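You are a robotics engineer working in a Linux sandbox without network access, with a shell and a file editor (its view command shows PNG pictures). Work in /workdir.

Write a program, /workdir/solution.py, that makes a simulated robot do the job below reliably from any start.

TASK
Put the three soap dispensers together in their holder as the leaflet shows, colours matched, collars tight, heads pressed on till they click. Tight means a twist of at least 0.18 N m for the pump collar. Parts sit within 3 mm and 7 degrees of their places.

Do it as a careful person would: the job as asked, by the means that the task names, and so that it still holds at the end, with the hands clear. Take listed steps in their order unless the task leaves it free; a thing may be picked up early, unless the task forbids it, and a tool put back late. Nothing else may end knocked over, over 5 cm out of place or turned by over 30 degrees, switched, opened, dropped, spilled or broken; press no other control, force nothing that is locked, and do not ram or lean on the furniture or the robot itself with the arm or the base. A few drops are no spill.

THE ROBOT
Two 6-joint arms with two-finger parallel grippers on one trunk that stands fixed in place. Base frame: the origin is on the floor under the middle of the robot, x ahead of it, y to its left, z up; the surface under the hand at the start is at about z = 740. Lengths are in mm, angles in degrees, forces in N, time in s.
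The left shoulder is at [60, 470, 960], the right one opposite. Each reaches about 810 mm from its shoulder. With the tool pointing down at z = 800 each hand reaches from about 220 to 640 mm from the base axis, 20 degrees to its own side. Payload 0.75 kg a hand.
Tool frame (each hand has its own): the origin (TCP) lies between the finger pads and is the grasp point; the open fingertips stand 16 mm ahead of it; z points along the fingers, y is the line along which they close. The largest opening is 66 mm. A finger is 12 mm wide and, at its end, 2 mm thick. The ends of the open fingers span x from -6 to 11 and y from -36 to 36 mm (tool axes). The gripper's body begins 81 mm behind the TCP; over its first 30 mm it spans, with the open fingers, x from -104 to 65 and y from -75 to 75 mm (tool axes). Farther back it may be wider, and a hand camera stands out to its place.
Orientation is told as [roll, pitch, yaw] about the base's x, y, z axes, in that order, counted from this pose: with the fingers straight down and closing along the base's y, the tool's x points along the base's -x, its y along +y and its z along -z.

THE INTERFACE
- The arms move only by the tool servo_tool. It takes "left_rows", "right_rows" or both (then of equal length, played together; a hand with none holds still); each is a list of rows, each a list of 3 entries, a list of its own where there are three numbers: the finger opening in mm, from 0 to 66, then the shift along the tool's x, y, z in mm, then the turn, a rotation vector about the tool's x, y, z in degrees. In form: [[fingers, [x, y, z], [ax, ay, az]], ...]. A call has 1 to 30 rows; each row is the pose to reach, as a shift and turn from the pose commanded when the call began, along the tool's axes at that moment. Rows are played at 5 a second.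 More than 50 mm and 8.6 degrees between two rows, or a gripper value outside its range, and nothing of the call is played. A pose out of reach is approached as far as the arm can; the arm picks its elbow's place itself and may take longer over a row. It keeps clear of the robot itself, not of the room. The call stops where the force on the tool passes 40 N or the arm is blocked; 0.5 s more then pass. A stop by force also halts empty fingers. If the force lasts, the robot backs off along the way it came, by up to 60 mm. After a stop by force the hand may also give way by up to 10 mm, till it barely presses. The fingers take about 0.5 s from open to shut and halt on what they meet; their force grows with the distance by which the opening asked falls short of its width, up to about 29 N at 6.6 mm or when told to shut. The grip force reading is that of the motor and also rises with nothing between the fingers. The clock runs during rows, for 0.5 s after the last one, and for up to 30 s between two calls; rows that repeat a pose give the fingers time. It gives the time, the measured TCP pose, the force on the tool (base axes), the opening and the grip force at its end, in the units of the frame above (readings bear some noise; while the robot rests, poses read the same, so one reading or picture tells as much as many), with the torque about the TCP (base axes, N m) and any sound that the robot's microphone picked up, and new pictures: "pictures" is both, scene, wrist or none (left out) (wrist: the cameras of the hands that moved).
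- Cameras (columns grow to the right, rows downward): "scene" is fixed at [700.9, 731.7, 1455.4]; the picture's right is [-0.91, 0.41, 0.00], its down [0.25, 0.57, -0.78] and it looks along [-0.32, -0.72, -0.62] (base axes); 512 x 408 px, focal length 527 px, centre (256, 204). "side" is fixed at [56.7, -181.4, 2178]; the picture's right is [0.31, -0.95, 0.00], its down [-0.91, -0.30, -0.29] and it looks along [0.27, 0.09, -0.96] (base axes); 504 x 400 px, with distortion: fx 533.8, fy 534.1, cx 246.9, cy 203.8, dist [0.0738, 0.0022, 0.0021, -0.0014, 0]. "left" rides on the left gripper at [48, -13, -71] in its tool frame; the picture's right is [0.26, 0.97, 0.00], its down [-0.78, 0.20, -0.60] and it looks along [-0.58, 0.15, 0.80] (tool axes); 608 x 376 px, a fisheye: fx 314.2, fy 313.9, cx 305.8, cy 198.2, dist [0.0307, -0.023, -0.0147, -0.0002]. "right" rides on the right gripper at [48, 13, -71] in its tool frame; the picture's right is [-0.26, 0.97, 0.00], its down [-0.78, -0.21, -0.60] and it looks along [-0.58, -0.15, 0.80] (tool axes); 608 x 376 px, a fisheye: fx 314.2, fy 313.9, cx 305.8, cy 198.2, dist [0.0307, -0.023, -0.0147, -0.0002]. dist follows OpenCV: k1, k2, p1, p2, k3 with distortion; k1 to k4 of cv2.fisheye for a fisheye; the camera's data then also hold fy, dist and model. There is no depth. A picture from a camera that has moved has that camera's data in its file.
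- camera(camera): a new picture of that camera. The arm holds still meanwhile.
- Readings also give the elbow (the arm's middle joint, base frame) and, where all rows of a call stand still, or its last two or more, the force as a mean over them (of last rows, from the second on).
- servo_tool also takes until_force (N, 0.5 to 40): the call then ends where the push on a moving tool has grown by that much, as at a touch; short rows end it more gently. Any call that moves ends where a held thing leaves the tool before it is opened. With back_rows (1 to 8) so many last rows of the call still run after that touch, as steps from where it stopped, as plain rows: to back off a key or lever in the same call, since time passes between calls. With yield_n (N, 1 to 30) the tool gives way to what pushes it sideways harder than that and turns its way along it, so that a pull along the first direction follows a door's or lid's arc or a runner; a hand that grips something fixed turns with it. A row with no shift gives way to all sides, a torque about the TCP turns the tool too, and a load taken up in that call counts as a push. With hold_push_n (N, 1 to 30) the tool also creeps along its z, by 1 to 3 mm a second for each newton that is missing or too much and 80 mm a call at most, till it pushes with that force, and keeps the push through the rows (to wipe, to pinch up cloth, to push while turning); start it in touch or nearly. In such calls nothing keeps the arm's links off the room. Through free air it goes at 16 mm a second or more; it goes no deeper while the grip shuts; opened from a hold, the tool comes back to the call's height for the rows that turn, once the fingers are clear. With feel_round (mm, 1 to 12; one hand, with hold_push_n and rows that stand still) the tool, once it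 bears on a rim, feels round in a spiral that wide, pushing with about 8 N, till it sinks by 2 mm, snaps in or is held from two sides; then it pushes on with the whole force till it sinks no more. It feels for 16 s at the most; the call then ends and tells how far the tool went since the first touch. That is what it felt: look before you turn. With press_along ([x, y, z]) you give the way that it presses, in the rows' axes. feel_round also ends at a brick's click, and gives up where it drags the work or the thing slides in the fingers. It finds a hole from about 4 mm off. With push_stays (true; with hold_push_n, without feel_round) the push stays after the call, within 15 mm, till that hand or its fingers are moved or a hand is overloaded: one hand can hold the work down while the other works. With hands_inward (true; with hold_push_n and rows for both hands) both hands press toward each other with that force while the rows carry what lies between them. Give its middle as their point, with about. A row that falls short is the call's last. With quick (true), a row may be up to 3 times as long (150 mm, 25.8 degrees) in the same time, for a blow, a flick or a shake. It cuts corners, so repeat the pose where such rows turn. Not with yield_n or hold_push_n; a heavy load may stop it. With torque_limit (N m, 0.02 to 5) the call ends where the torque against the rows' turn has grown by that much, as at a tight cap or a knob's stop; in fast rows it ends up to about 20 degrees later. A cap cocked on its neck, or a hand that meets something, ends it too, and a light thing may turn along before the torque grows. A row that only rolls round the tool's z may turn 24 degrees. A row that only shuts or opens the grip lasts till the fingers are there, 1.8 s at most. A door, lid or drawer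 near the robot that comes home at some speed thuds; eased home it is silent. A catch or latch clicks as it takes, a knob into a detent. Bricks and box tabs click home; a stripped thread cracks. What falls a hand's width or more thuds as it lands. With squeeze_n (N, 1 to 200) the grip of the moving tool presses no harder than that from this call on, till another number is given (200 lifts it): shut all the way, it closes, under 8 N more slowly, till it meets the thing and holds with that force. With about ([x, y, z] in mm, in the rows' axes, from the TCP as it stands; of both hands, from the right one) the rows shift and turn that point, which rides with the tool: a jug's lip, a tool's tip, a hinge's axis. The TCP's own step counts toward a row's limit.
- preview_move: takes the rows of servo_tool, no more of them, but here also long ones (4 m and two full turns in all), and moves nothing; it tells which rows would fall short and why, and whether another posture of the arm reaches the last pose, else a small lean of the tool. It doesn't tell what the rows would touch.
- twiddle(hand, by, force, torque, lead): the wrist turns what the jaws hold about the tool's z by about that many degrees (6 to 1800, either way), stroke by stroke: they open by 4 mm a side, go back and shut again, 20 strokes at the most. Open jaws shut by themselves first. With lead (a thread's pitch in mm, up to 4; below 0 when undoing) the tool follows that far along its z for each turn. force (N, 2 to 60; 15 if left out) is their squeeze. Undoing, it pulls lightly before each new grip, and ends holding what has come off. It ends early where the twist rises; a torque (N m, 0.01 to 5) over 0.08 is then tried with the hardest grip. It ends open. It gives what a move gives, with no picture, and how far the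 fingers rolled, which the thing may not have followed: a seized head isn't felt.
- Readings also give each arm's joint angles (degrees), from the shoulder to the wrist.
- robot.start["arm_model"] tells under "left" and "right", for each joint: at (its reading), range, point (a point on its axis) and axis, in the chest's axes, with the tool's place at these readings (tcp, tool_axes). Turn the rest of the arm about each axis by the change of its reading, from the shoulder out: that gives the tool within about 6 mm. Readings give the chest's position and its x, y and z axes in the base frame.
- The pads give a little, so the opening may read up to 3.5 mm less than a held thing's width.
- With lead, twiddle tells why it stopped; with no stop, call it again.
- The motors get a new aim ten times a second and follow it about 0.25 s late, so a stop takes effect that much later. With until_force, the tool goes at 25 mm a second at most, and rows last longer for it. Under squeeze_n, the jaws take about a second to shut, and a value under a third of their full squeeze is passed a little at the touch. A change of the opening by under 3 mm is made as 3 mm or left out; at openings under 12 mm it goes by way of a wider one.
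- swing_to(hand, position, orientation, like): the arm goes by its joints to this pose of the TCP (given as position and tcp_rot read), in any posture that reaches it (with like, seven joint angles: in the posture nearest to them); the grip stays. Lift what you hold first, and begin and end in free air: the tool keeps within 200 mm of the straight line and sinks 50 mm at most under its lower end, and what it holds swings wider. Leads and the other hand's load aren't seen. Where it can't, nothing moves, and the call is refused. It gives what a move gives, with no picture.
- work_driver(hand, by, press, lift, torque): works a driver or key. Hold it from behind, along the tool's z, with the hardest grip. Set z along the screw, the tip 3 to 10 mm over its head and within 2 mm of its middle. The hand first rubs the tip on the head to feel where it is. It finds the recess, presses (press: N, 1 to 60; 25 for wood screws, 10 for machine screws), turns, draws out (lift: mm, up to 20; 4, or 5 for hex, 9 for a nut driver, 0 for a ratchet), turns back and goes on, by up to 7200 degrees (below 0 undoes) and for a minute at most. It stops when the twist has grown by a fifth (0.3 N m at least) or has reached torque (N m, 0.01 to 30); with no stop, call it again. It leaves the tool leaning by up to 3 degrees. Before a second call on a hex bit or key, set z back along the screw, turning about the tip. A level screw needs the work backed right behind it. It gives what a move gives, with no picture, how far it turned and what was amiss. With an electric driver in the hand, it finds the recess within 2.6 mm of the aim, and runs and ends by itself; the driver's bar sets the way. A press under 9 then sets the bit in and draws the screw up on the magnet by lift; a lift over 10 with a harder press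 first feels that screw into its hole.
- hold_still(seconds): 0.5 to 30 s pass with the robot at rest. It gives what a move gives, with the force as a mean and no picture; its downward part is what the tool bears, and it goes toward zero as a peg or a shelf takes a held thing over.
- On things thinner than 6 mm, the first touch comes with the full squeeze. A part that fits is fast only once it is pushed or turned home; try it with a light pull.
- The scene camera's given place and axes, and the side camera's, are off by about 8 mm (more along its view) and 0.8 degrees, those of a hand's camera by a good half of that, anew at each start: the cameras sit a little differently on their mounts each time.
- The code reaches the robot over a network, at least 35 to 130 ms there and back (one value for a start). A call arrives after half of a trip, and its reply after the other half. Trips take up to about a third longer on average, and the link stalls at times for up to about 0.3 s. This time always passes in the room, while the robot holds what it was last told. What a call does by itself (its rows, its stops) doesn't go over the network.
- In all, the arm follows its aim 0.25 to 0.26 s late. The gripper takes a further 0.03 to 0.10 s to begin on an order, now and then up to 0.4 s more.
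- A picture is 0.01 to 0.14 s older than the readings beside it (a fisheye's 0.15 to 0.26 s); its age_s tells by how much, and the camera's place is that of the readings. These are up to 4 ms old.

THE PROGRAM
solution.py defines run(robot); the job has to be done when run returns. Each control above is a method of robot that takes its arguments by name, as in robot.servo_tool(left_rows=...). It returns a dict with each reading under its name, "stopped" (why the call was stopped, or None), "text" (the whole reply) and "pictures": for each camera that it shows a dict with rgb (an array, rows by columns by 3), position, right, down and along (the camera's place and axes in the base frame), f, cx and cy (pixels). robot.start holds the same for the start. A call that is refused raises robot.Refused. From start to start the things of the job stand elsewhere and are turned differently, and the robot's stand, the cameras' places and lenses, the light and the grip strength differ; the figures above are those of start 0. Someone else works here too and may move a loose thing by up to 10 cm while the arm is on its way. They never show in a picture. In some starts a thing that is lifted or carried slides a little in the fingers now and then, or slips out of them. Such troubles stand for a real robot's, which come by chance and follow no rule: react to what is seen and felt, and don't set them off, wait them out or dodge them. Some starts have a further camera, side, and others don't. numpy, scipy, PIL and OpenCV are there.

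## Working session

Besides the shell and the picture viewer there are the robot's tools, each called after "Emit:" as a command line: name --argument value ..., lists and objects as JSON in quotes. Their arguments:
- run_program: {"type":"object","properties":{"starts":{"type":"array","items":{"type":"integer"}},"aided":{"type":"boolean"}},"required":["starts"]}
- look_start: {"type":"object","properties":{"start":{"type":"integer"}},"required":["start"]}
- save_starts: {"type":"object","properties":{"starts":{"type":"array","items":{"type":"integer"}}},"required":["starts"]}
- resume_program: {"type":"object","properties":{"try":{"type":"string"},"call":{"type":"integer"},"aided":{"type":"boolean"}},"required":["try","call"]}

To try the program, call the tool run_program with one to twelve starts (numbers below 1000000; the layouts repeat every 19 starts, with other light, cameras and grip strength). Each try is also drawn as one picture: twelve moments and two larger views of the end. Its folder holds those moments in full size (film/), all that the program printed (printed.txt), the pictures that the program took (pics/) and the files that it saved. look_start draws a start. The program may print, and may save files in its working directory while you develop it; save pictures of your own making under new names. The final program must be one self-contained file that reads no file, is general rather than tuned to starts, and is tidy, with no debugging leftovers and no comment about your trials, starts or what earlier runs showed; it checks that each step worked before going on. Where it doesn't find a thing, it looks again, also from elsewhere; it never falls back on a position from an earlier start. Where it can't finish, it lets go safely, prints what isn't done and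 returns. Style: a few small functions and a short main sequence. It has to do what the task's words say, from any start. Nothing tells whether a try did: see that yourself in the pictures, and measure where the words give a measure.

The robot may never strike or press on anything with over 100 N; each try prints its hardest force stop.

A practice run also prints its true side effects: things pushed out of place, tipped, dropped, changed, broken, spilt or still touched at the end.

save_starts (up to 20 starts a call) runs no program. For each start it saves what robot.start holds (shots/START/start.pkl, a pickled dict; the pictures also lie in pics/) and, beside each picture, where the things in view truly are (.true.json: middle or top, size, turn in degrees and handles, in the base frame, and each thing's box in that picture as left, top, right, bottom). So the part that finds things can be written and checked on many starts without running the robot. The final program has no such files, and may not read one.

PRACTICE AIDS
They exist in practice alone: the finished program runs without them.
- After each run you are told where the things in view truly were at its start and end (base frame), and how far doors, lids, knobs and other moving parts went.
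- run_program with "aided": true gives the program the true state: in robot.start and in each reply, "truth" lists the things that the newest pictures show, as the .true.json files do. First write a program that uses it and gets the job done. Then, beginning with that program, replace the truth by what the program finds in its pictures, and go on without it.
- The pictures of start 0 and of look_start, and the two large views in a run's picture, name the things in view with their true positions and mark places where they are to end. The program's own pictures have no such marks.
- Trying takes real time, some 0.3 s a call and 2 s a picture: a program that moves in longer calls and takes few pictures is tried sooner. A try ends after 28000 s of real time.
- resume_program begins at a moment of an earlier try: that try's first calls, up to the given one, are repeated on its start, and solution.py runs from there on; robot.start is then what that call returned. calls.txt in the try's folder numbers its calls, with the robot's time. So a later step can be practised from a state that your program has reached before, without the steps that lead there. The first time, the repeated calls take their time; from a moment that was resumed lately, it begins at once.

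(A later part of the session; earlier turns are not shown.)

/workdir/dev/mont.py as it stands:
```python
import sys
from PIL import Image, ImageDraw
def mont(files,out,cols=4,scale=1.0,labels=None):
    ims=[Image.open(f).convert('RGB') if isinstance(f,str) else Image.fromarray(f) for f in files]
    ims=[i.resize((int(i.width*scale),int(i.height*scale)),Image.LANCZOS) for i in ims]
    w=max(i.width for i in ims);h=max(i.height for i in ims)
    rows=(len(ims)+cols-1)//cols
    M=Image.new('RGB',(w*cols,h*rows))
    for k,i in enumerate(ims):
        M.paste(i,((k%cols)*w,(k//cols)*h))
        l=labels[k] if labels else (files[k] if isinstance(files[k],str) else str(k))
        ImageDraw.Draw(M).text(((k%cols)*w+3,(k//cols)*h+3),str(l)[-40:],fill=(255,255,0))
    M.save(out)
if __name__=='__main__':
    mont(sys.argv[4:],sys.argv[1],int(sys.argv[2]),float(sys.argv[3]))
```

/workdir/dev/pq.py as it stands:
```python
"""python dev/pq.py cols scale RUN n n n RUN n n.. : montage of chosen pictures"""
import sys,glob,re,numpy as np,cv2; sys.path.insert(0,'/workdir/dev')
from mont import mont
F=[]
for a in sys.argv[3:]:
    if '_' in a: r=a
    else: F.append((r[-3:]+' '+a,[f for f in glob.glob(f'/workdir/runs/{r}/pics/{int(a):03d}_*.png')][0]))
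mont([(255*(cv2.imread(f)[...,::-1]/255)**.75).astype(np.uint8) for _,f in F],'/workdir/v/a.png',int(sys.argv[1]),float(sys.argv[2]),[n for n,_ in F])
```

Emit:
run_program --starts '[224,225,226,227,228,229,230,231,232,233,234,235]'

```text
start 224: the program ran to its end; ended at 1894 s after 1166 calls; force stops 0; side effects: none; picture: runs/043_start224/film.png
truly, at the start (base frame, mm): cream holder middle [432.0, 74.0, 757.0], turned 174.0 degrees; orange bottle middle [516.0, 388.0, 785.0], turned -10.0 degrees; pump insert middle [505.0, -181.0, 803.0], turned 73.0 degrees; orange name plate middle [385.0, 193.0, 761.0], turned -89.0 degrees; green bottle middle [573.0, 230.0, 785.0], turned 79.0 degrees; pump insert middle [492.0, -224.0, 803.0], turned 73.0 degrees; green name plate middle [383.0, 325.0, 761.0], turned -89.0 degrees; blue bottle middle [330.0, -41.0, 785.0], turned 14.0 degrees; pump insert middle [478.0, -267.0, 803.0], turned 73.0 degrees; blue name plate middle [384.0, 259.0, 761.0], turned -89.0 degrees; pump collar middle [621.0, 52.0, 748.0], turned 3.0 degrees; orange pump head middle [375.0, -210.0, 749.0], turned -136.0 degrees; pump collar middle [393.0, -112.0, 748.0], turned -119.0 degrees; green pump head middle [411.0, -30.0, 749.0], turned -112.0 degrees; pump collar middle [616.0, -68.0, 748.0], turned -62.0 degrees; blue pump head middle [626.0, -293.0, 749.0], turned -46.0 degrees
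truly, at the end (base frame, mm): cream holder middle [364.0, -40.0, 757.0], turned -79.0 degrees; orange bottle middle [362.0, 42.0, 795.0], turned -78.0 degrees; pump insert middle [377.0, -37.0, 821.0], turned 105.0 degrees; orange name plate middle [311.0, 32.0, 767.0], turned -78.0 degrees; green bottle middle [377.0, -37.0, 795.0], turned 11.0 degrees; pump insert middle [362.0, 42.0, 821.0], turned 102.0 degrees; green name plate middle [326.0, -48.0, 767.0], turned 101.0 degrees; blue bottle middle [393.0, -115.0, 795.0], turned 101.0 degrees; pump insert middle [394.0, -115.0, 821.0], turned 89.0 degrees; blue name plate middle [342.0, -125.0, 767.0], turned -79.0 degrees; pump collar middle [377.0, -37.0, 837.0], turned 10.0 degrees; orange pump head middle [351.0, 40.0, 871.0], turned -79.0 degrees; pump collar middle [362.0, 42.0, 837.0], turned -106.0 degrees; green pump head middle [367.0, -40.0, 872.0], turned -77.0 degrees; pump collar middle [393.0, -115.0, 837.0], turned -54.0 degrees; blue pump head middle [383.0, -118.0, 871.0], turned -79.0 degrees
Not done: nothing

start 225: the program ran to its end; ended at 1838 s after 1137 calls; force stops 0; side effects: none; picture: runs/043_start225/film.png
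truly, at the start (base frame, mm): cream holder middle [464.0, -107.0, 757.0], turned -15.0 degrees; orange bottle middle [578.0, 92.0, 785.0], turned 118.0 degrees; pump insert middle [490.0, -335.0, 803.0], turned 102.0 degrees; orange name plate middle [412.0, 92.0, 761.0], turned -84.0 degrees; green bottle middle [504.0, 201.0, 785.0], turned -46.0 degrees; pump insert middle [500.0, -379.0, 803.0], turned 102.0 degrees; green name plate middle [398.0, 223.0, 761.0], turned -84.0 degrees; blue bottle middle [479.0, 79.0, 785.0], turned -92.0 degrees; pump insert middle [509.0, -423.0, 803.0], turned 102.0 degrees; blue name plate middle [405.0, 157.0, 761.0], turned -84.0 degrees; pump collar middle [295.0, -248.0, 748.0], turned -178.0 degrees; orange pump head middle [379.0, -334.0, 749.0], turned 84.0 degrees; pump collar middle [293.0, -34.0, 748.0], turned -110.0 degrees; green pump head middle [362.0, -253.0, 749.0], turned -6.0 degrees; pump collar middle [448.0, -579.0, 748.0], turned -48.0 degrees; blue pump head middle [417.0, -248.0, 749.0], turned -88.0 degrees
truly, at the end (base frame, mm): cream holder middle [380.0, -125.0, 757.0], turned -1.0 degrees; orange bottle middle [300.0, -110.0, 795.0], turned 89.0 degrees; orange name plate middle [300.0, -161.0, 767.0], turned -1.0 degrees; green bottle middle [381.0, -111.0, 795.0], turned -91.0 degrees; pump insert middle [381.0, -111.0, 821.0], turned 127.0 degrees; green name plate middle [380.0, -162.0, 767.0], turned -1.0 degrees; blue bottle middle [460.0, -112.0, 795.0], turned -91.0 degrees; pump insert middle [460.0, -112.0, 821.0], turned 132.0 degrees; blue name plate middle [460.0, -163.0, 767.0], turned 180.0 degrees; pump collar middle [460.0, -112.0, 837.0], turned 178.0 degrees; orange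 pump head middle [299.0, -121.0, 872.0], turned -2.0 degrees; pump collar middle [300.0, -110.0, 837.0], turned -58.0 degrees; green pump head middle [381.0, -122.0, 872.0], turned -2.0 degrees; pump collar middle [381.0, -111.0, 837.0], turned 8.0 degrees; blue pump head middle [460.0, -123.0, 872.0], turned -1.0 degrees; pump stand middle [496.0, -380.0, 781.0], turned -78.0 degrees
Not done: nothing

start 226: the program ran to its end; ended at 1616 s after 1010 calls; force stops 0; side effects: none; picture: runs/043_start226/film.png
truly, at the start (base frame, mm): cream holder middle [417.0, -82.0, 757.0], turned -55.0 degrees; orange bottle middle [526.0, 323.0, 785.0], turned 79.0 degrees; pump insert middle [533.0, -306.0, 803.0], turned 92.0 degrees; orange name plate middle [440.0, 218.0, 761.0], turned -72.0 degrees; green bottle middle [578.0, 13.0, 785.0], turned 74.0 degrees; pump insert middle [534.0, -351.0, 803.0], turned 92.0 degrees; green name plate middle [399.0, 344.0, 761.0], turned -72.0 degrees; blue bottle middle [645.0, 129.0, 785.0], turned 114.0 degrees; pump insert middle [536.0, -396.0, 803.0], turned 92.0 degrees; blue name plate middle [420.0, 281.0, 761.0], turned -72.0 degrees; pump collar middle [392.0, -386.0, 748.0], turned -112.0 degrees; orange pump head middle [455.0, -391.0, 749.0], turned 53.0 degrees; pump collar middle [609.0, -406.0, 748.0], turned -101.0 degrees; green pump head middle [342.0, -276.0, 749.0], turned -10.0 degrees; pump collar middle [423.0, -259.0, 748.0], turned -42.0 degrees; blue pump head middle [368.0, -453.0, 749.0], turned -60.0 degrees
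truly, at the end (base frame, mm): cream holder middle [371.0, -47.0, 757.0], turned -81.0 degrees; orange bottle middle [372.0, 34.0, 795.0], turned 9.0 degrees; pump insert middle [372.0, 34.0, 821.0], turned 129.0 degrees; orange name plate middle [321.0, 26.0, 767.0], turned -81.0 degrees; green bottle middle [384.0, -45.0, 795.0], turned 99.0 degrees; pump insert middle [397.0, -124.0, 821.0], turned 118.0 degrees; green name plate middle [334.0, -53.0, 767.0], turned 99.0 degrees; blue bottle middle [397.0, -123.0, 795.0], turned 99.0 degrees; pump insert middle [385.0, -45.0, 821.0], turned 126.0 degrees; blue name plate middle [346.0, -131.0, 767.0], turned 99.0 degrees; pump collar middle [372.0, 34.0, 837.0], turned -80.0 degrees; orange pump head middle [361.0, 33.0, 871.0], turned -82.0 degrees; pump collar middle [397.0, -123.0, 837.0], turned -82.0 degrees; green pump head middle [374.0, -47.0, 871.0], turned -81.0 degrees; pump collar middle [384.0, -45.0, 837.0], turned -26.0 degrees; blue pump head middle [386.0, -126.0, 871.0], turned -80.0 degrees
Not done: nothing

start 227: the program ran to its end; ended at 1881 s after 1136 calls; force stops 0; side effects: none; picture: runs/043_start227/film.png
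truly, at the start (base frame, mm): cream holder middle [498.0, -95.0, 757.0], turned 122.0 degrees; orange bottle middle [594.0, 357.0, 785.0], turned -21.0 degrees; pump insert middle [443.0, -293.0, 803.0], turned 109.0 degrees; orange name plate middle [301.0, 81.0, 761.0], turned -98.0 degrees; green bottle middle [398.0, 314.0, 785.0], turned -95.0 degrees; pump insert middle [458.0, -335.0, 803.0], turned 109.0 degrees; green name plate middle [319.0, 212.0, 761.0], turned -98.0 degrees; blue bottle middle [482.0, 235.0, 785.0], turned -115.0 degrees; pump insert middle [473.0, -378.0, 803.0], turned 109.0 degrees; blue name plate middle [310.0, 146.0, 761.0], turned -98.0 degrees; pump collar middle [346.0, -290.0, 748.0], turned 24.0 degrees; orange pump head middle [287.0, -122.0, 749.0], turned 119.0 degrees; pump collar middle [273.0, -433.0, 748.0], turned 133.0 degrees; green pump head middle [294.0, -65.0, 749.0], turned -101.0 degrees; pump collar middle [626.0, -427.0, 748.0], turned -23.0 degrees; blue pump head middle [328.0, -232.0, 749.0], turned 80.0 degrees
truly, at the end (base frame, mm): cream holder middle [379.0, -63.0, 757.0], turned 170.0 degrees; orange bottle middle [455.0, -91.0, 795.0], turned 170.0 degrees; pump insert middle [377.0, -77.0, 821.0], turned 141.0 degrees; orange name plate middle [465.0, -40.0, 767.0], turned -11.0 degrees; green bottle middle [377.0, -77.0, 795.0], turned 170.0 degrees; pump insert middle [455.0, -92.0, 821.0], turned 141.0 degrees; green name plate middle [386.0, -26.0, 767.0], turned -10.0 degrees; blue bottle middle [299.0, -63.0, 795.0], turned 170.0 degrees; pump insert middle [299.0, -63.0, 821.0], turned 157.0 degrees; blue name plate middle [308.0, -12.0, 767.0], turned -10.0 degrees; pump collar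 middle [455.0, -91.0, 837.0], turned 40.0 degrees; orange pump head middle [457.0, -81.0, 871.0], turned 170.0 degrees; pump collar middle [377.0, -77.0, 837.0], turned 166.0 degrees; green pump head middle [379.0, -66.0, 872.0], turned 170.0 degrees; pump collar middle [299.0, -63.0, 837.0], turned 38.0 degrees; blue pump head middle [301.0, -52.0, 871.0], turned 171.0 degrees
Trouble: the pump head (green) is not where it should be.
Not done: nothing

start 228: the program ran to its end; ended at 1841 s after 1138 calls; force stops 0; side effects: none; picture: runs/043_start228/film.png
truly, at the start (base frame, mm): cream holder middle [421.0, -77.0, 757.0], turned -88.0 degrees; orange bottle middle [386.0, 387.0, 785.0], turned -75.0 degrees; pump insert middle [461.0, -263.0, 803.0], turned 88.0 degrees; orange name plate middle [356.0, 175.0, 761.0], turned -75.0 degrees; green bottle middle [435.0, 238.0, 785.0], turned -67.0 degrees; pump insert middle [460.0, -308.0, 803.0], turned 88.0 degrees; green name plate middle [321.0, 303.0, 761.0], turned -75.0 degrees; blue bottle middle [565.0, -64.0, 785.0], turned 1.0 degrees; pump insert middle [458.0, -353.0, 803.0], turned 88.0 degrees; blue name plate middle [339.0, 239.0, 761.0], turned -75.0 degrees; pump collar middle [311.0, -64.0, 748.0], turned -111.0 degrees; orange pump head middle [298.0, -193.0, 749.0], turned 143.0 degrees; pump collar middle [658.0, -378.0, 748.0], turned 178.0 degrees; green pump head middle [307.0, 66.0, 749.0], turned 112.0 degrees; pump collar middle [595.0, -268.0, 748.0], turned -99.0 degrees; blue pump head middle [309.0, -311.0, 749.0], turned -146.0 degrees
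truly, at the end (base frame, mm): cream holder middle [373.0, -39.0, 757.0], turned -82.0 degrees; orange bottle middle [375.0, 41.0, 795.0], turned -171.0 degrees; pump insert middle [387.0, -36.0, 821.0], turned 107.0 degrees; orange name plate middle [324.0, 34.0, 767.0], turned 98.0 degrees; green bottle middle [387.0, -37.0, 795.0], turned -81.0 degrees; pump insert middle [399.0, -116.0, 821.0], turned 118.0 degrees; green name plate middle [336.0, -45.0, 767.0], turned 98.0 degrees; blue bottle middle [399.0, -116.0, 795.0], turned 99.0 degrees; pump insert middle [376.0, 41.0, 821.0], turned 126.0 degrees; blue name plate middle [347.0, -123.0, 767.0], turned 98.0 degrees; pump collar middle [375.0, 41.0, 837.0], turned -74.0 degrees; orange pump head middle [365.0, 40.0, 872.0], turned -81.0 degrees; pump collar middle [399.0, -116.0, 837.0], turned -146.0 degrees; green pump head middle [376.0, -38.0, 871.0], turned -82.0 degrees; pump collar middle [387.0, -37.0, 837.0], turned -70.0 degrees; blue pump head middle [388.0, -118.0, 871.0], turned -81.0 degrees
Trouble: the collar (orange) is not where it should be.
Not done: nothing

start 229: the program ran to its end; ended at 1900 s after 1192 calls; force stops 0; side effects: none; picture: runs/043_start229/film.png
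truly, at the start (base frame, mm): cream holder middle [500.0, -125.0, 757.0], turned 78.0 degrees; orange bottle middle [455.0, 263.0, 785.0], turned -67.0 degrees; pump insert middle [532.0, -309.0, 803.0], turned 94.0 degrees; orange name plate middle [345.0, 127.0, 761.0], turned -94.0 degrees; green bottle middle [459.0, 78.0, 785.0], turned -8.0 degrees; pump insert middle [535.0, -354.0, 803.0], turned 94.0 degrees; green name plate middle [356.0, 258.0, 761.0], turned -94.0 degrees; blue bottle middle [538.0, 231.0, 785.0], turned -82.0 degrees; pump insert middle [538.0, -399.0, 803.0], turned 94.0 degrees; blue name plate middle [350.0, 192.0, 761.0], turned -94.0 degrees; pump collar middle [310.0, -521.0, 748.0], turned -143.0 degrees; orange pump head middle [271.0, -155.0, 749.0], turned -2.0 degrees; pump collar middle [264.0, -322.0, 748.0], turned 180.0 degrees; green pump head middle [342.0, -9.0, 749.0], turned 92.0 degrees; pump collar middle [351.0, -243.0, 748.0], turned -83.0 degrees; blue pump head middle [280.0, -224.0, 749.0], turned 97.0 degrees
truly, at the end (base frame, mm): cream holder middle [386.0, -104.0, 757.0], turned 178.0 degrees; orange bottle middle [466.0, -120.0, 795.0], turned -92.0 degrees; pump insert middle [467.0, -119.0, 821.0], turned 120.0 degrees; orange name plate middle [468.0, -69.0, 767.0], turned -1.0 degrees; green bottle middle [385.0, -118.0, 795.0], turned -92.0 degrees; pump insert middle [386.0, -118.0, 821.0], turned 124.0 degrees; green name plate middle [387.0, -66.0, 767.0], turned -2.0 degrees; blue bottle middle [306.0, -115.0, 795.0], turned 178.0 degrees; pump insert middle [306.0, -115.0, 821.0], turned 132.0 degrees; blue name plate middle [307.0, -63.0, 767.0], turned -2.0 degrees; pump collar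 middle [466.0, -120.0, 837.0], turned -89.0 degrees; orange pump head middle [467.0, -109.0, 872.0], turned 178.0 degrees; pump collar middle [306.0, -115.0, 837.0], turned -154.0 degrees; green pump head middle [386.0, -107.0, 871.0], turned 178.0 degrees; pump collar middle [385.0, -118.0, 837.0], turned -85.0 degrees; blue pump head middle [306.0, -104.0, 871.0], turned 179.0 degrees
Trouble: the pump head (green) is not where it should be.
Not done: nothing

start 230: the program ran to its end; ended at 1752 s after 1083 calls; force stops 0; side effects: none; picture: runs/043_start230/film.png
truly, at the start (base frame, mm): cream holder middle [410.0, -69.0, 757.0], turned -92.0 degrees; orange bottle middle [583.0, 168.0, 785.0], turned -177.0 degrees; pump insert middle [533.0, -282.0, 803.0], turned 57.0 degrees; orange name plate middle [357.0, 178.0, 761.0], turned -108.0 degrees; green bottle middle [458.0, 412.0, 785.0], turned -123.0 degrees; pump insert middle [509.0, -320.0, 803.0], turned 57.0 degrees; green name plate middle [398.0, 303.0, 761.0], turned -108.0 degrees; blue bottle middle [487.0, 275.0, 785.0], turned 163.0 degrees; pump insert middle [484.0, -358.0, 803.0], turned 57.0 degrees; blue name plate middle [377.0, 240.0, 761.0], turned -108.0 degrees; pump collar middle [307.0, -366.0, 748.0], turned 36.0 degrees; orange pump head middle [270.0, -169.0, 749.0], turned -139.0 degrees; pump collar middle [519.0, -114.0, 748.0], turned -68.0 degrees; green pump head middle [327.0, -239.0, 749.0], turned 159.0 degrees; pump collar middle [392.0, -332.0, 748.0], turned 155.0 degrees; blue pump head middle [304.0, -38.0, 749.0], turned 22.0 degrees
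truly, at the end (base frame, mm): cream holder middle [373.0, -46.0, 757.0], turned -79.0 degrees; orange bottle middle [372.0, 34.0, 795.0], turned 101.0 degrees; pump insert middle [388.0, -43.0, 821.0], turned 93.0 degrees; orange name plate middle [321.0, 25.0, 767.0], turned 101.0 degrees; green bottle middle [388.0, -43.0, 795.0], turned -169.0 degrees; pump insert middle [403.0, -123.0, 821.0], turned 88.0 degrees; green name plate middle [337.0, -54.0, 767.0], turned -79.0 degrees; blue bottle middle [402.0, -122.0, 795.0], turned -169.0 degrees; pump insert middle [371.0, 34.0, 821.0], turned 109.0 degrees; blue name plate middle [352.0, -131.0, 767.0], turned 101.0 degrees; pump collar middle [402.0, -122.0, 837.0], turned 39.0 degrees; orange pump head middle [361.0, 32.0, 872.0], turned -78.0 degrees; pump collar middle [372.0, 34.0, 837.0], turned -63.0 degrees; green pump head middle [377.0, -45.0, 871.0], turned -78.0 degrees; blue pump head middle [392.0, -125.0, 872.0], turned -79.0 degrees; pump stand middle [506.0, -319.0, 781.0], turned -123.0 degrees
Not done: nothing

start 231: the program ran to its end; ended at 1771 s after 1123 calls; force stops 0; side effects: none; picture: runs/043_start231/film.png
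truly, at the start (base frame, mm): cream holder middle [502.0, -61.0, 757.0], turned -172.0 degrees; orange bottle middle [322.0, 231.0, 785.0], turned 115.0 degrees; pump insert middle [520.0, -256.0, 803.0], turned 78.0 degrees; orange name plate middle [408.0, 203.0, 761.0], turned -102.0 degrees; green bottle middle [598.0, 110.0, 785.0], turned 30.0 degrees; pump insert middle [511.0, -300.0, 803.0], turned 78.0 degrees; green name plate middle [435.0, 332.0, 761.0], turned -102.0 degrees; blue bottle middle [572.0, 330.0, 785.0], turned 57.0 degrees; pump insert middle [502.0, -344.0, 803.0], turned 78.0 degrees; blue name plate middle [421.0, 267.0, 761.0], turned -102.0 degrees; pump collar middle [596.0, -166.0, 748.0], turned 175.0 degrees; orange pump head middle [375.0, -369.0, 749.0], turned -153.0 degrees; pump collar middle [328.0, -142.0, 748.0], turned 96.0 degrees; green pump head middle [392.0, -165.0, 749.0], turned -62.0 degrees; pump collar middle [410.0, -244.0, 748.0], turned 47.0 degrees; blue pump head middle [342.0, -234.0, 749.0], turned 111.0 degrees
truly, at the end (base frame, mm): cream holder middle [374.0, -41.0, 757.0], turned -81.0 degrees; orange bottle middle [375.0, 40.0, 795.0], turned 97.0 degrees; pump insert middle [387.0, -40.0, 821.0], turned 92.0 degrees; orange name plate middle [324.0, 33.0, 767.0], turned -81.0 degrees; green bottle middle [387.0, -40.0, 795.0], turned 9.0 degrees; pump insert middle [375.0, 40.0, 821.0], turned 97.0 degrees; green name plate middle [337.0, -48.0, 767.0], turned 99.0 degrees; blue bottle middle [399.0, -119.0, 795.0], turned 9.0 degrees; pump insert middle [400.0, -118.0, 821.0], turned 113.0 degrees; blue name plate middle [349.0, -126.0, 767.0], turned 98.0 degrees; pump collar middle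 [399.0, -119.0, 837.0], turned -151.0 degrees; orange pump head middle [364.0, 38.0, 871.0], turned -81.0 degrees; pump collar middle [387.0, -40.0, 837.0], turned -158.0 degrees; green pump head middle [376.0, -41.0, 871.0], turned -84.0 degrees; pump collar middle [375.0, 40.0, 837.0], turned 67.0 degrees; blue pump head middle [389.0, -120.0, 872.0], turned -81.0 degrees
Not done: nothing

start 232: the program ran to its end; ended at 1740 s after 1126 calls; force stops 0; side effects: none; picture: runs/043_start232/film.png
truly, at the start (base frame, mm): cream holder middle [472.0, 11.0, 757.0], turned -93.0 degrees; orange bottle middle [598.0, 33.0, 785.0], turned 133.0 degrees; pump insert middle [519.0, -185.0, 803.0], turned 67.0 degrees; orange name plate middle [384.0, 210.0, 761.0], turned -92.0 degrees; green bottle middle [545.0, 274.0, 785.0], turned 38.0 degrees; pump insert middle [501.0, -226.0, 803.0], turned 67.0 degrees; green name plate middle [389.0, 342.0, 761.0], turned -92.0 degrees; blue bottle middle [305.0, 309.0, 785.0], turned 154.0 degrees; pump insert middle [484.0, -268.0, 803.0], turned 67.0 degrees; blue name plate middle [386.0, 276.0, 761.0], turned -92.0 degrees; pump collar middle [383.0, -300.0, 748.0], turned -171.0 degrees; orange pump head middle [630.0, -233.0, 749.0], turned -110.0 degrees; pump collar middle [622.0, -60.0, 748.0], turned 61.0 degrees; green pump head middle [590.0, -410.0, 749.0], turned -24.0 degrees; pump collar middle [324.0, 15.0, 748.0], turned -155.0 degrees; blue pump head middle [375.0, -179.0, 749.0], turned 54.0 degrees
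truly, at the end (base frame, mm): cream holder middle [372.0, -41.0, 757.0], turned -80.0 degrees; orange bottle middle [373.0, 40.0, 795.0], turned 100.0 degrees; pump insert middle [372.0, 40.0, 821.0], turned 87.0 degrees; orange name plate middle [322.0, 32.0, 767.0], turned 100.0 degrees; green bottle middle [386.0, -39.0, 795.0], turned 10.0 degrees; pump insert middle [386.0, -39.0, 821.0], turned 98.0 degrees; green name plate middle [335.0, -48.0, 767.0], turned 100.0 degrees; blue bottle middle [399.0, -117.0, 795.0], turned 10.0 degrees; pump insert middle [399.0, -117.0, 821.0], turned 52.0 degrees; blue name plate middle [349.0, -125.0, 767.0], turned -80.0 degrees; pump collar middle [386.0, -39.0, 837.0], turned -155.0 degrees; orange pump head middle [361.0, 38.0, 872.0], turned -81.0 degrees; pump collar middle [399.0, -117.0, 837.0], turned -160.0 degrees; green pump head middle [375.0, -41.0, 871.0], turned -77.0 degrees; pump collar middle [373.0, 40.0, 837.0], turned -147.0 degrees; blue pump head middle [388.0, -119.0, 872.0], turned -81.0 degrees
Not done: nothing

start 233: the program ran to its end; ended at 2025 s after 1364 calls; force stops 0; side effects: none; picture: runs/043_start233/film.png
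truly, at the start (base frame, mm): cream holder middle [412.0, -72.0, 757.0], turned -1.0 degrees; orange bottle middle [611.0, -19.0, 785.0], turned -88.0 degrees; pump insert middle [590.0, -294.0, 803.0], turned 106.0 degrees; orange name plate middle [401.0, 149.0, 761.0], turned -109.0 degrees; green bottle middle [586.0, 275.0, 785.0], turned 37.0 degrees; pump insert middle [602.0, -337.0, 803.0], turned 106.0 degrees; green name plate middle [445.0, 274.0, 761.0], turned -109.0 degrees; blue bottle middle [511.0, 47.0, 785.0], turned -111.0 degrees; pump insert middle [615.0, -380.0, 803.0], turned 106.0 degrees; blue name plate middle [423.0, 211.0, 761.0], turned -109.0 degrees; pump collar middle [455.0, -397.0, 748.0], turned -100.0 degrees; orange pump head middle [323.0, -248.0, 749.0], turned 136.0 degrees; pump collar middle [380.0, 47.0, 748.0], turned -48.0 degrees; green pump head middle [557.0, -203.0, 749.0], turned -46.0 degrees; pump collar middle [455.0, -200.0, 748.0], turned 5.0 degrees; blue pump head middle [403.0, -298.0, 749.0], turned -154.0 degrees
truly, at the end (base frame, mm): cream holder middle [365.0, -53.0, 757.0], turned -81.0 degrees; orange bottle middle [367.0, 28.0, 795.0], turned 9.0 degrees; pump insert middle [367.0, 28.0, 821.0], turned 112.0 degrees; orange name plate middle [315.0, 20.0, 767.0], turned -81.0 degrees; green bottle middle [378.0, -51.0, 795.0], turned 9.0 degrees; pump insert middle [391.0, -131.0, 821.0], turned 116.0 degrees; green name plate middle [328.0, -60.0, 767.0], turned 99.0 degrees; blue bottle middle [391.0, -130.0, 795.0], turned -80.0 degrees; pump insert middle [378.0, -51.0, 821.0], turned 142.0 degrees; blue name plate middle [340.0, -138.0, 767.0], turned 99.0 degrees; pump collar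 middle [391.0, -130.0, 837.0], turned -82.0 degrees; orange pump head middle [356.0, 26.0, 872.0], turned -81.0 degrees; pump collar middle [367.0, 28.0, 837.0], turned -54.0 degrees; green pump head middle [367.0, -53.0, 871.0], turned -81.0 degrees; pump collar middle [378.0, -51.0, 837.0], turned 34.0 degrees; blue pump head middle [380.0, -132.0, 871.0], turned -81.0 degrees
Not done: nothing

start 234: the program ran to its end; ended at 1628 s after 1063 calls; force stops 0; side effects: none; picture: runs/043_start234/film.png
truly, at the start (base frame, mm): cream holder middle [509.0, -95.0, 757.0], turned -119.0 degrees; orange bottle middle [477.0, 108.0, 785.0], turned 19.0 degrees; pump insert middle [563.0, -287.0, 803.0], turned 87.0 degrees; orange name plate middle [346.0, 113.0, 761.0], turned -77.0 degrees; green bottle middle [418.0, 368.0, 785.0], turned 10.0 degrees; pump insert middle [560.0, -332.0, 803.0], turned 87.0 degrees; green name plate middle [316.0, 242.0, 761.0], turned -77.0 degrees; blue bottle middle [550.0, 203.0, 785.0], turned -172.0 degrees; pump insert middle [557.0, -377.0, 803.0], turned 87.0 degrees; blue name plate middle [331.0, 177.0, 761.0], turned -77.0 degrees; pump collar middle [454.0, -411.0, 748.0], turned 128.0 degrees; orange pump head middle [366.0, -298.0, 749.0], turned -137.0 degrees; pump collar middle [392.0, -504.0, 748.0], turned -27.0 degrees; green pump head middle [400.0, -424.0, 749.0], turned 173.0 degrees; pump collar middle [469.0, -508.0, 748.0], turned -119.0 degrees; blue pump head middle [395.0, -360.0, 749.0], turned 87.0 degrees
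truly, at the end (base frame, mm): cream holder middle [424.0, -156.0, 757.0], turned -159.0 degrees; orange bottle middle [504.0, -140.0, 795.0], turned 21.0 degrees; pump insert middle [504.0, -140.0, 821.0], turned 112.0 degrees; orange name plate middle [485.0, -92.0, 767.0], turned 21.0 degrees; green bottle middle [430.0, -169.0, 795.0], turned -68.0 degrees; pump insert middle [429.0, -169.0, 821.0], turned 111.0 degrees; green name plate middle [410.0, -121.0, 767.0], turned 21.0 degrees; blue bottle middle [355.0, -198.0, 795.0], turned 111.0 degrees; pump insert middle [355.0, -198.0, 821.0], turned 144.0 degrees; blue name plate middle [335.0, -150.0, 767.0], turned 21.0 degrees; pump collar middle [355.0, -198.0, 837.0], turned 172.0 degrees; orange pump head middle [500.0, -130.0, 871.0], turned -158.0 degrees; pump collar middle [504.0, -140.0, 837.0], turned 5.0 degrees; green pump head middle [425.0, -159.0, 871.0], turned -159.0 degrees; pump collar middle [430.0, -169.0, 837.0], turned -86.0 degrees; blue pump head middle [351.0, -188.0, 872.0], turned -158.0 degrees
Not done: nothing

start 235: the program ran to its end; ended at 1699 s after 1098 calls; force stops 0; side effects: none; picture: runs/043_start235/film.png
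truly, at the start (base frame, mm): cream holder middle [347.0, -103.0, 757.0], turned -79.0 degrees; orange bottle middle [411.0, 340.0, 785.0], turned 54.0 degrees; pump insert middle [478.0, -346.0, 803.0], turned 96.0 degrees; orange name plate middle [426.0, 117.0, 761.0], turned -112.0 degrees; green bottle middle [543.0, -38.0, 785.0], turned -13.0 degrees; pump insert middle [482.0, -390.0, 803.0], turned 96.0 degrees; green name plate middle [475.0, 240.0, 761.0], turned -112.0 degrees; blue bottle middle [571.0, 129.0, 785.0], turned 34.0 degrees; pump insert middle [487.0, -435.0, 803.0], turned 96.0 degrees; blue name plate middle [450.0, 179.0, 761.0], turned -112.0 degrees; pump collar middle [506.0, -246.0, 748.0], turned -44.0 degrees; orange pump head middle [431.0, -525.0, 749.0], turned 91.0 degrees; pump collar middle [277.0, -464.0, 748.0], turned 99.0 degrees; green pump head middle [396.0, -301.0, 749.0], turned -31.0 degrees; pump collar middle [518.0, -124.0, 748.0], turned 109.0 degrees; blue pump head middle [593.0, -229.0, 749.0], turned -22.0 degrees
truly, at the end (base frame, mm): cream holder middle [366.0, -119.0, 757.0], turned -79.0 degrees; orange bottle middle [364.0, -39.0, 795.0], turned 11.0 degrees; pump insert middle [365.0, -39.0, 821.0], turned 139.0 degrees; orange name plate middle [313.0, -48.0, 767.0], turned -79.0 degrees; green bottle middle [380.0, -116.0, 795.0], turned -169.0 degrees; pump insert middle [380.0, -116.0, 821.0], turned 118.0 degrees; green name plate middle [329.0, -126.0, 767.0], turned -78.0 degrees; blue bottle middle [396.0, -195.0, 795.0], turned 11.0 degrees; pump insert middle [396.0, -194.0, 821.0], turned 133.0 degrees; blue name plate middle [345.0, -205.0, 767.0], turned -79.0 degrees; pump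 collar middle [380.0, -116.0, 837.0], turned -37.0 degrees; orange pump head middle [354.0, -41.0, 871.0], turned -78.0 degrees; pump collar middle [396.0, -195.0, 837.0], turned 137.0 degrees; green pump head middle [369.0, -118.0, 872.0], turned -79.0 degrees; pump collar middle [364.0, -39.0, 837.0], turned 133.0 degrees; blue pump head middle [385.0, -196.0, 872.0], turned -79.0 degrees
Not done: nothing
```

```bash
cd /workdir; for s in 225 230; do ls runs/043_start$s/pics | grep png | sort -n | tail -4 | tr '\n' ' '; echo; done; python dev/pq.py 3 0.8 043_start225 $(ls runs/043_start225/pics | grep png | sort -n | tail -3 | cut -d_ -f1) 043_start230 $(ls runs/043_start230/pics | grep png | sort -n | tail -3 | cut -d_ -f1)
```

```text
1194_right.png 1196_right.png 1199_right.png 1201_right.png 
1138_right.png 1141_left.png 1144_right.png 1146_right.png 
```

View /workdir/v/a.png

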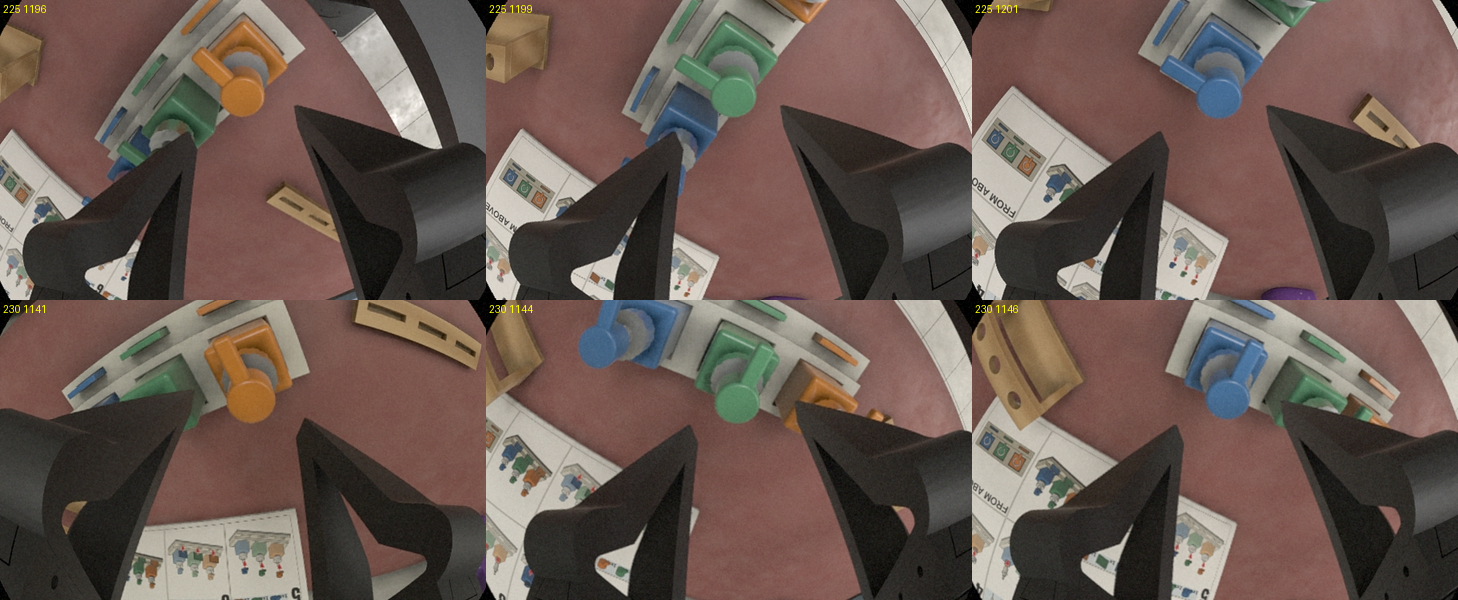

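View /workdir/runs/043_start230/film.png

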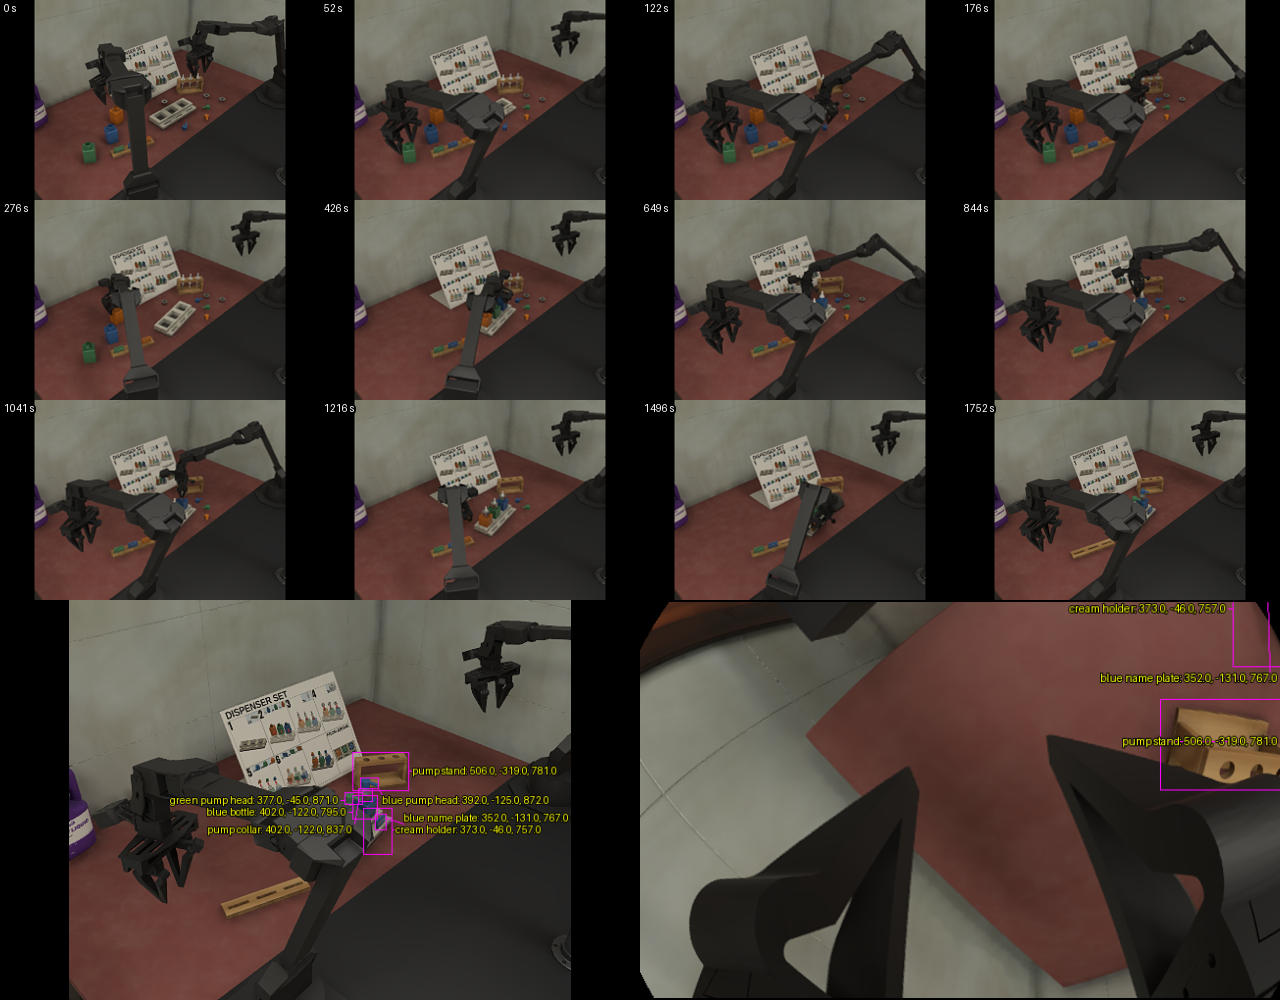

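```bash
cd /workdir && head -5 runs/043_start227/calls.txt; grep -n -i -E "thud|heard|sound" runs/043_start*/calls.txt | head; cat dev/pv.py | head -30
```

```text
1 5.4 s servo_tool
2 10.5 s servo_tool
3 11.3 s servo_tool
4 15.2 s servo_tool
5 16.0 s servo_tool
"""exec: benches and views from the pics of a run without logs. B,V=firstp(run); v=picview(B,run,n,width)"""
exec(open('/workdir/dev/sn.py').read())
import json,re,time
def piclist(run): return sorted((int(m[1]),m[2]) for f in glob.glob(f'/workdir/runs/{run}/pics/*.png') if (m:=re.search(r'/(\d+)_(left|right).png',f)) and int(m[1]))
def picview(B,run,n,width=66):
    side=dict(piclist(run))[n];f=f'/workdir/runs/{run}/pics/{n:03d}_{side}';p=json.load(open(f+'.json'));p['rgb']=cv2.imread(f+'.png')[...,::-1]
    a=next(a for a in B.arms if a.side==side);a.motors=a.solve(camera_pose(p)@inv(a.nominal_eye));a.width=width;v=View(a,p);v.n=n;return v
def surv(B,run,first): return [picview(B,run,n) for n,_ in [x for x in piclist(run) if x[0]>=first][:20]]
def firstp(run,parts=True):
    B=Bench(NS(start=pickle.load(open(f'/workdir/shots/{run.split("start")[1]}/start.pkl','rb'))));V=surv(B,run,0);calibrate(B,V)
    if parts: find_parts(B,V);map_table(B,V)
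    return B,V
def seat(B,*shapes):
    for p in B.parts:
        if p.shape in shapes: p.pose=B.holder.pose@p.seat;p.done=True
```

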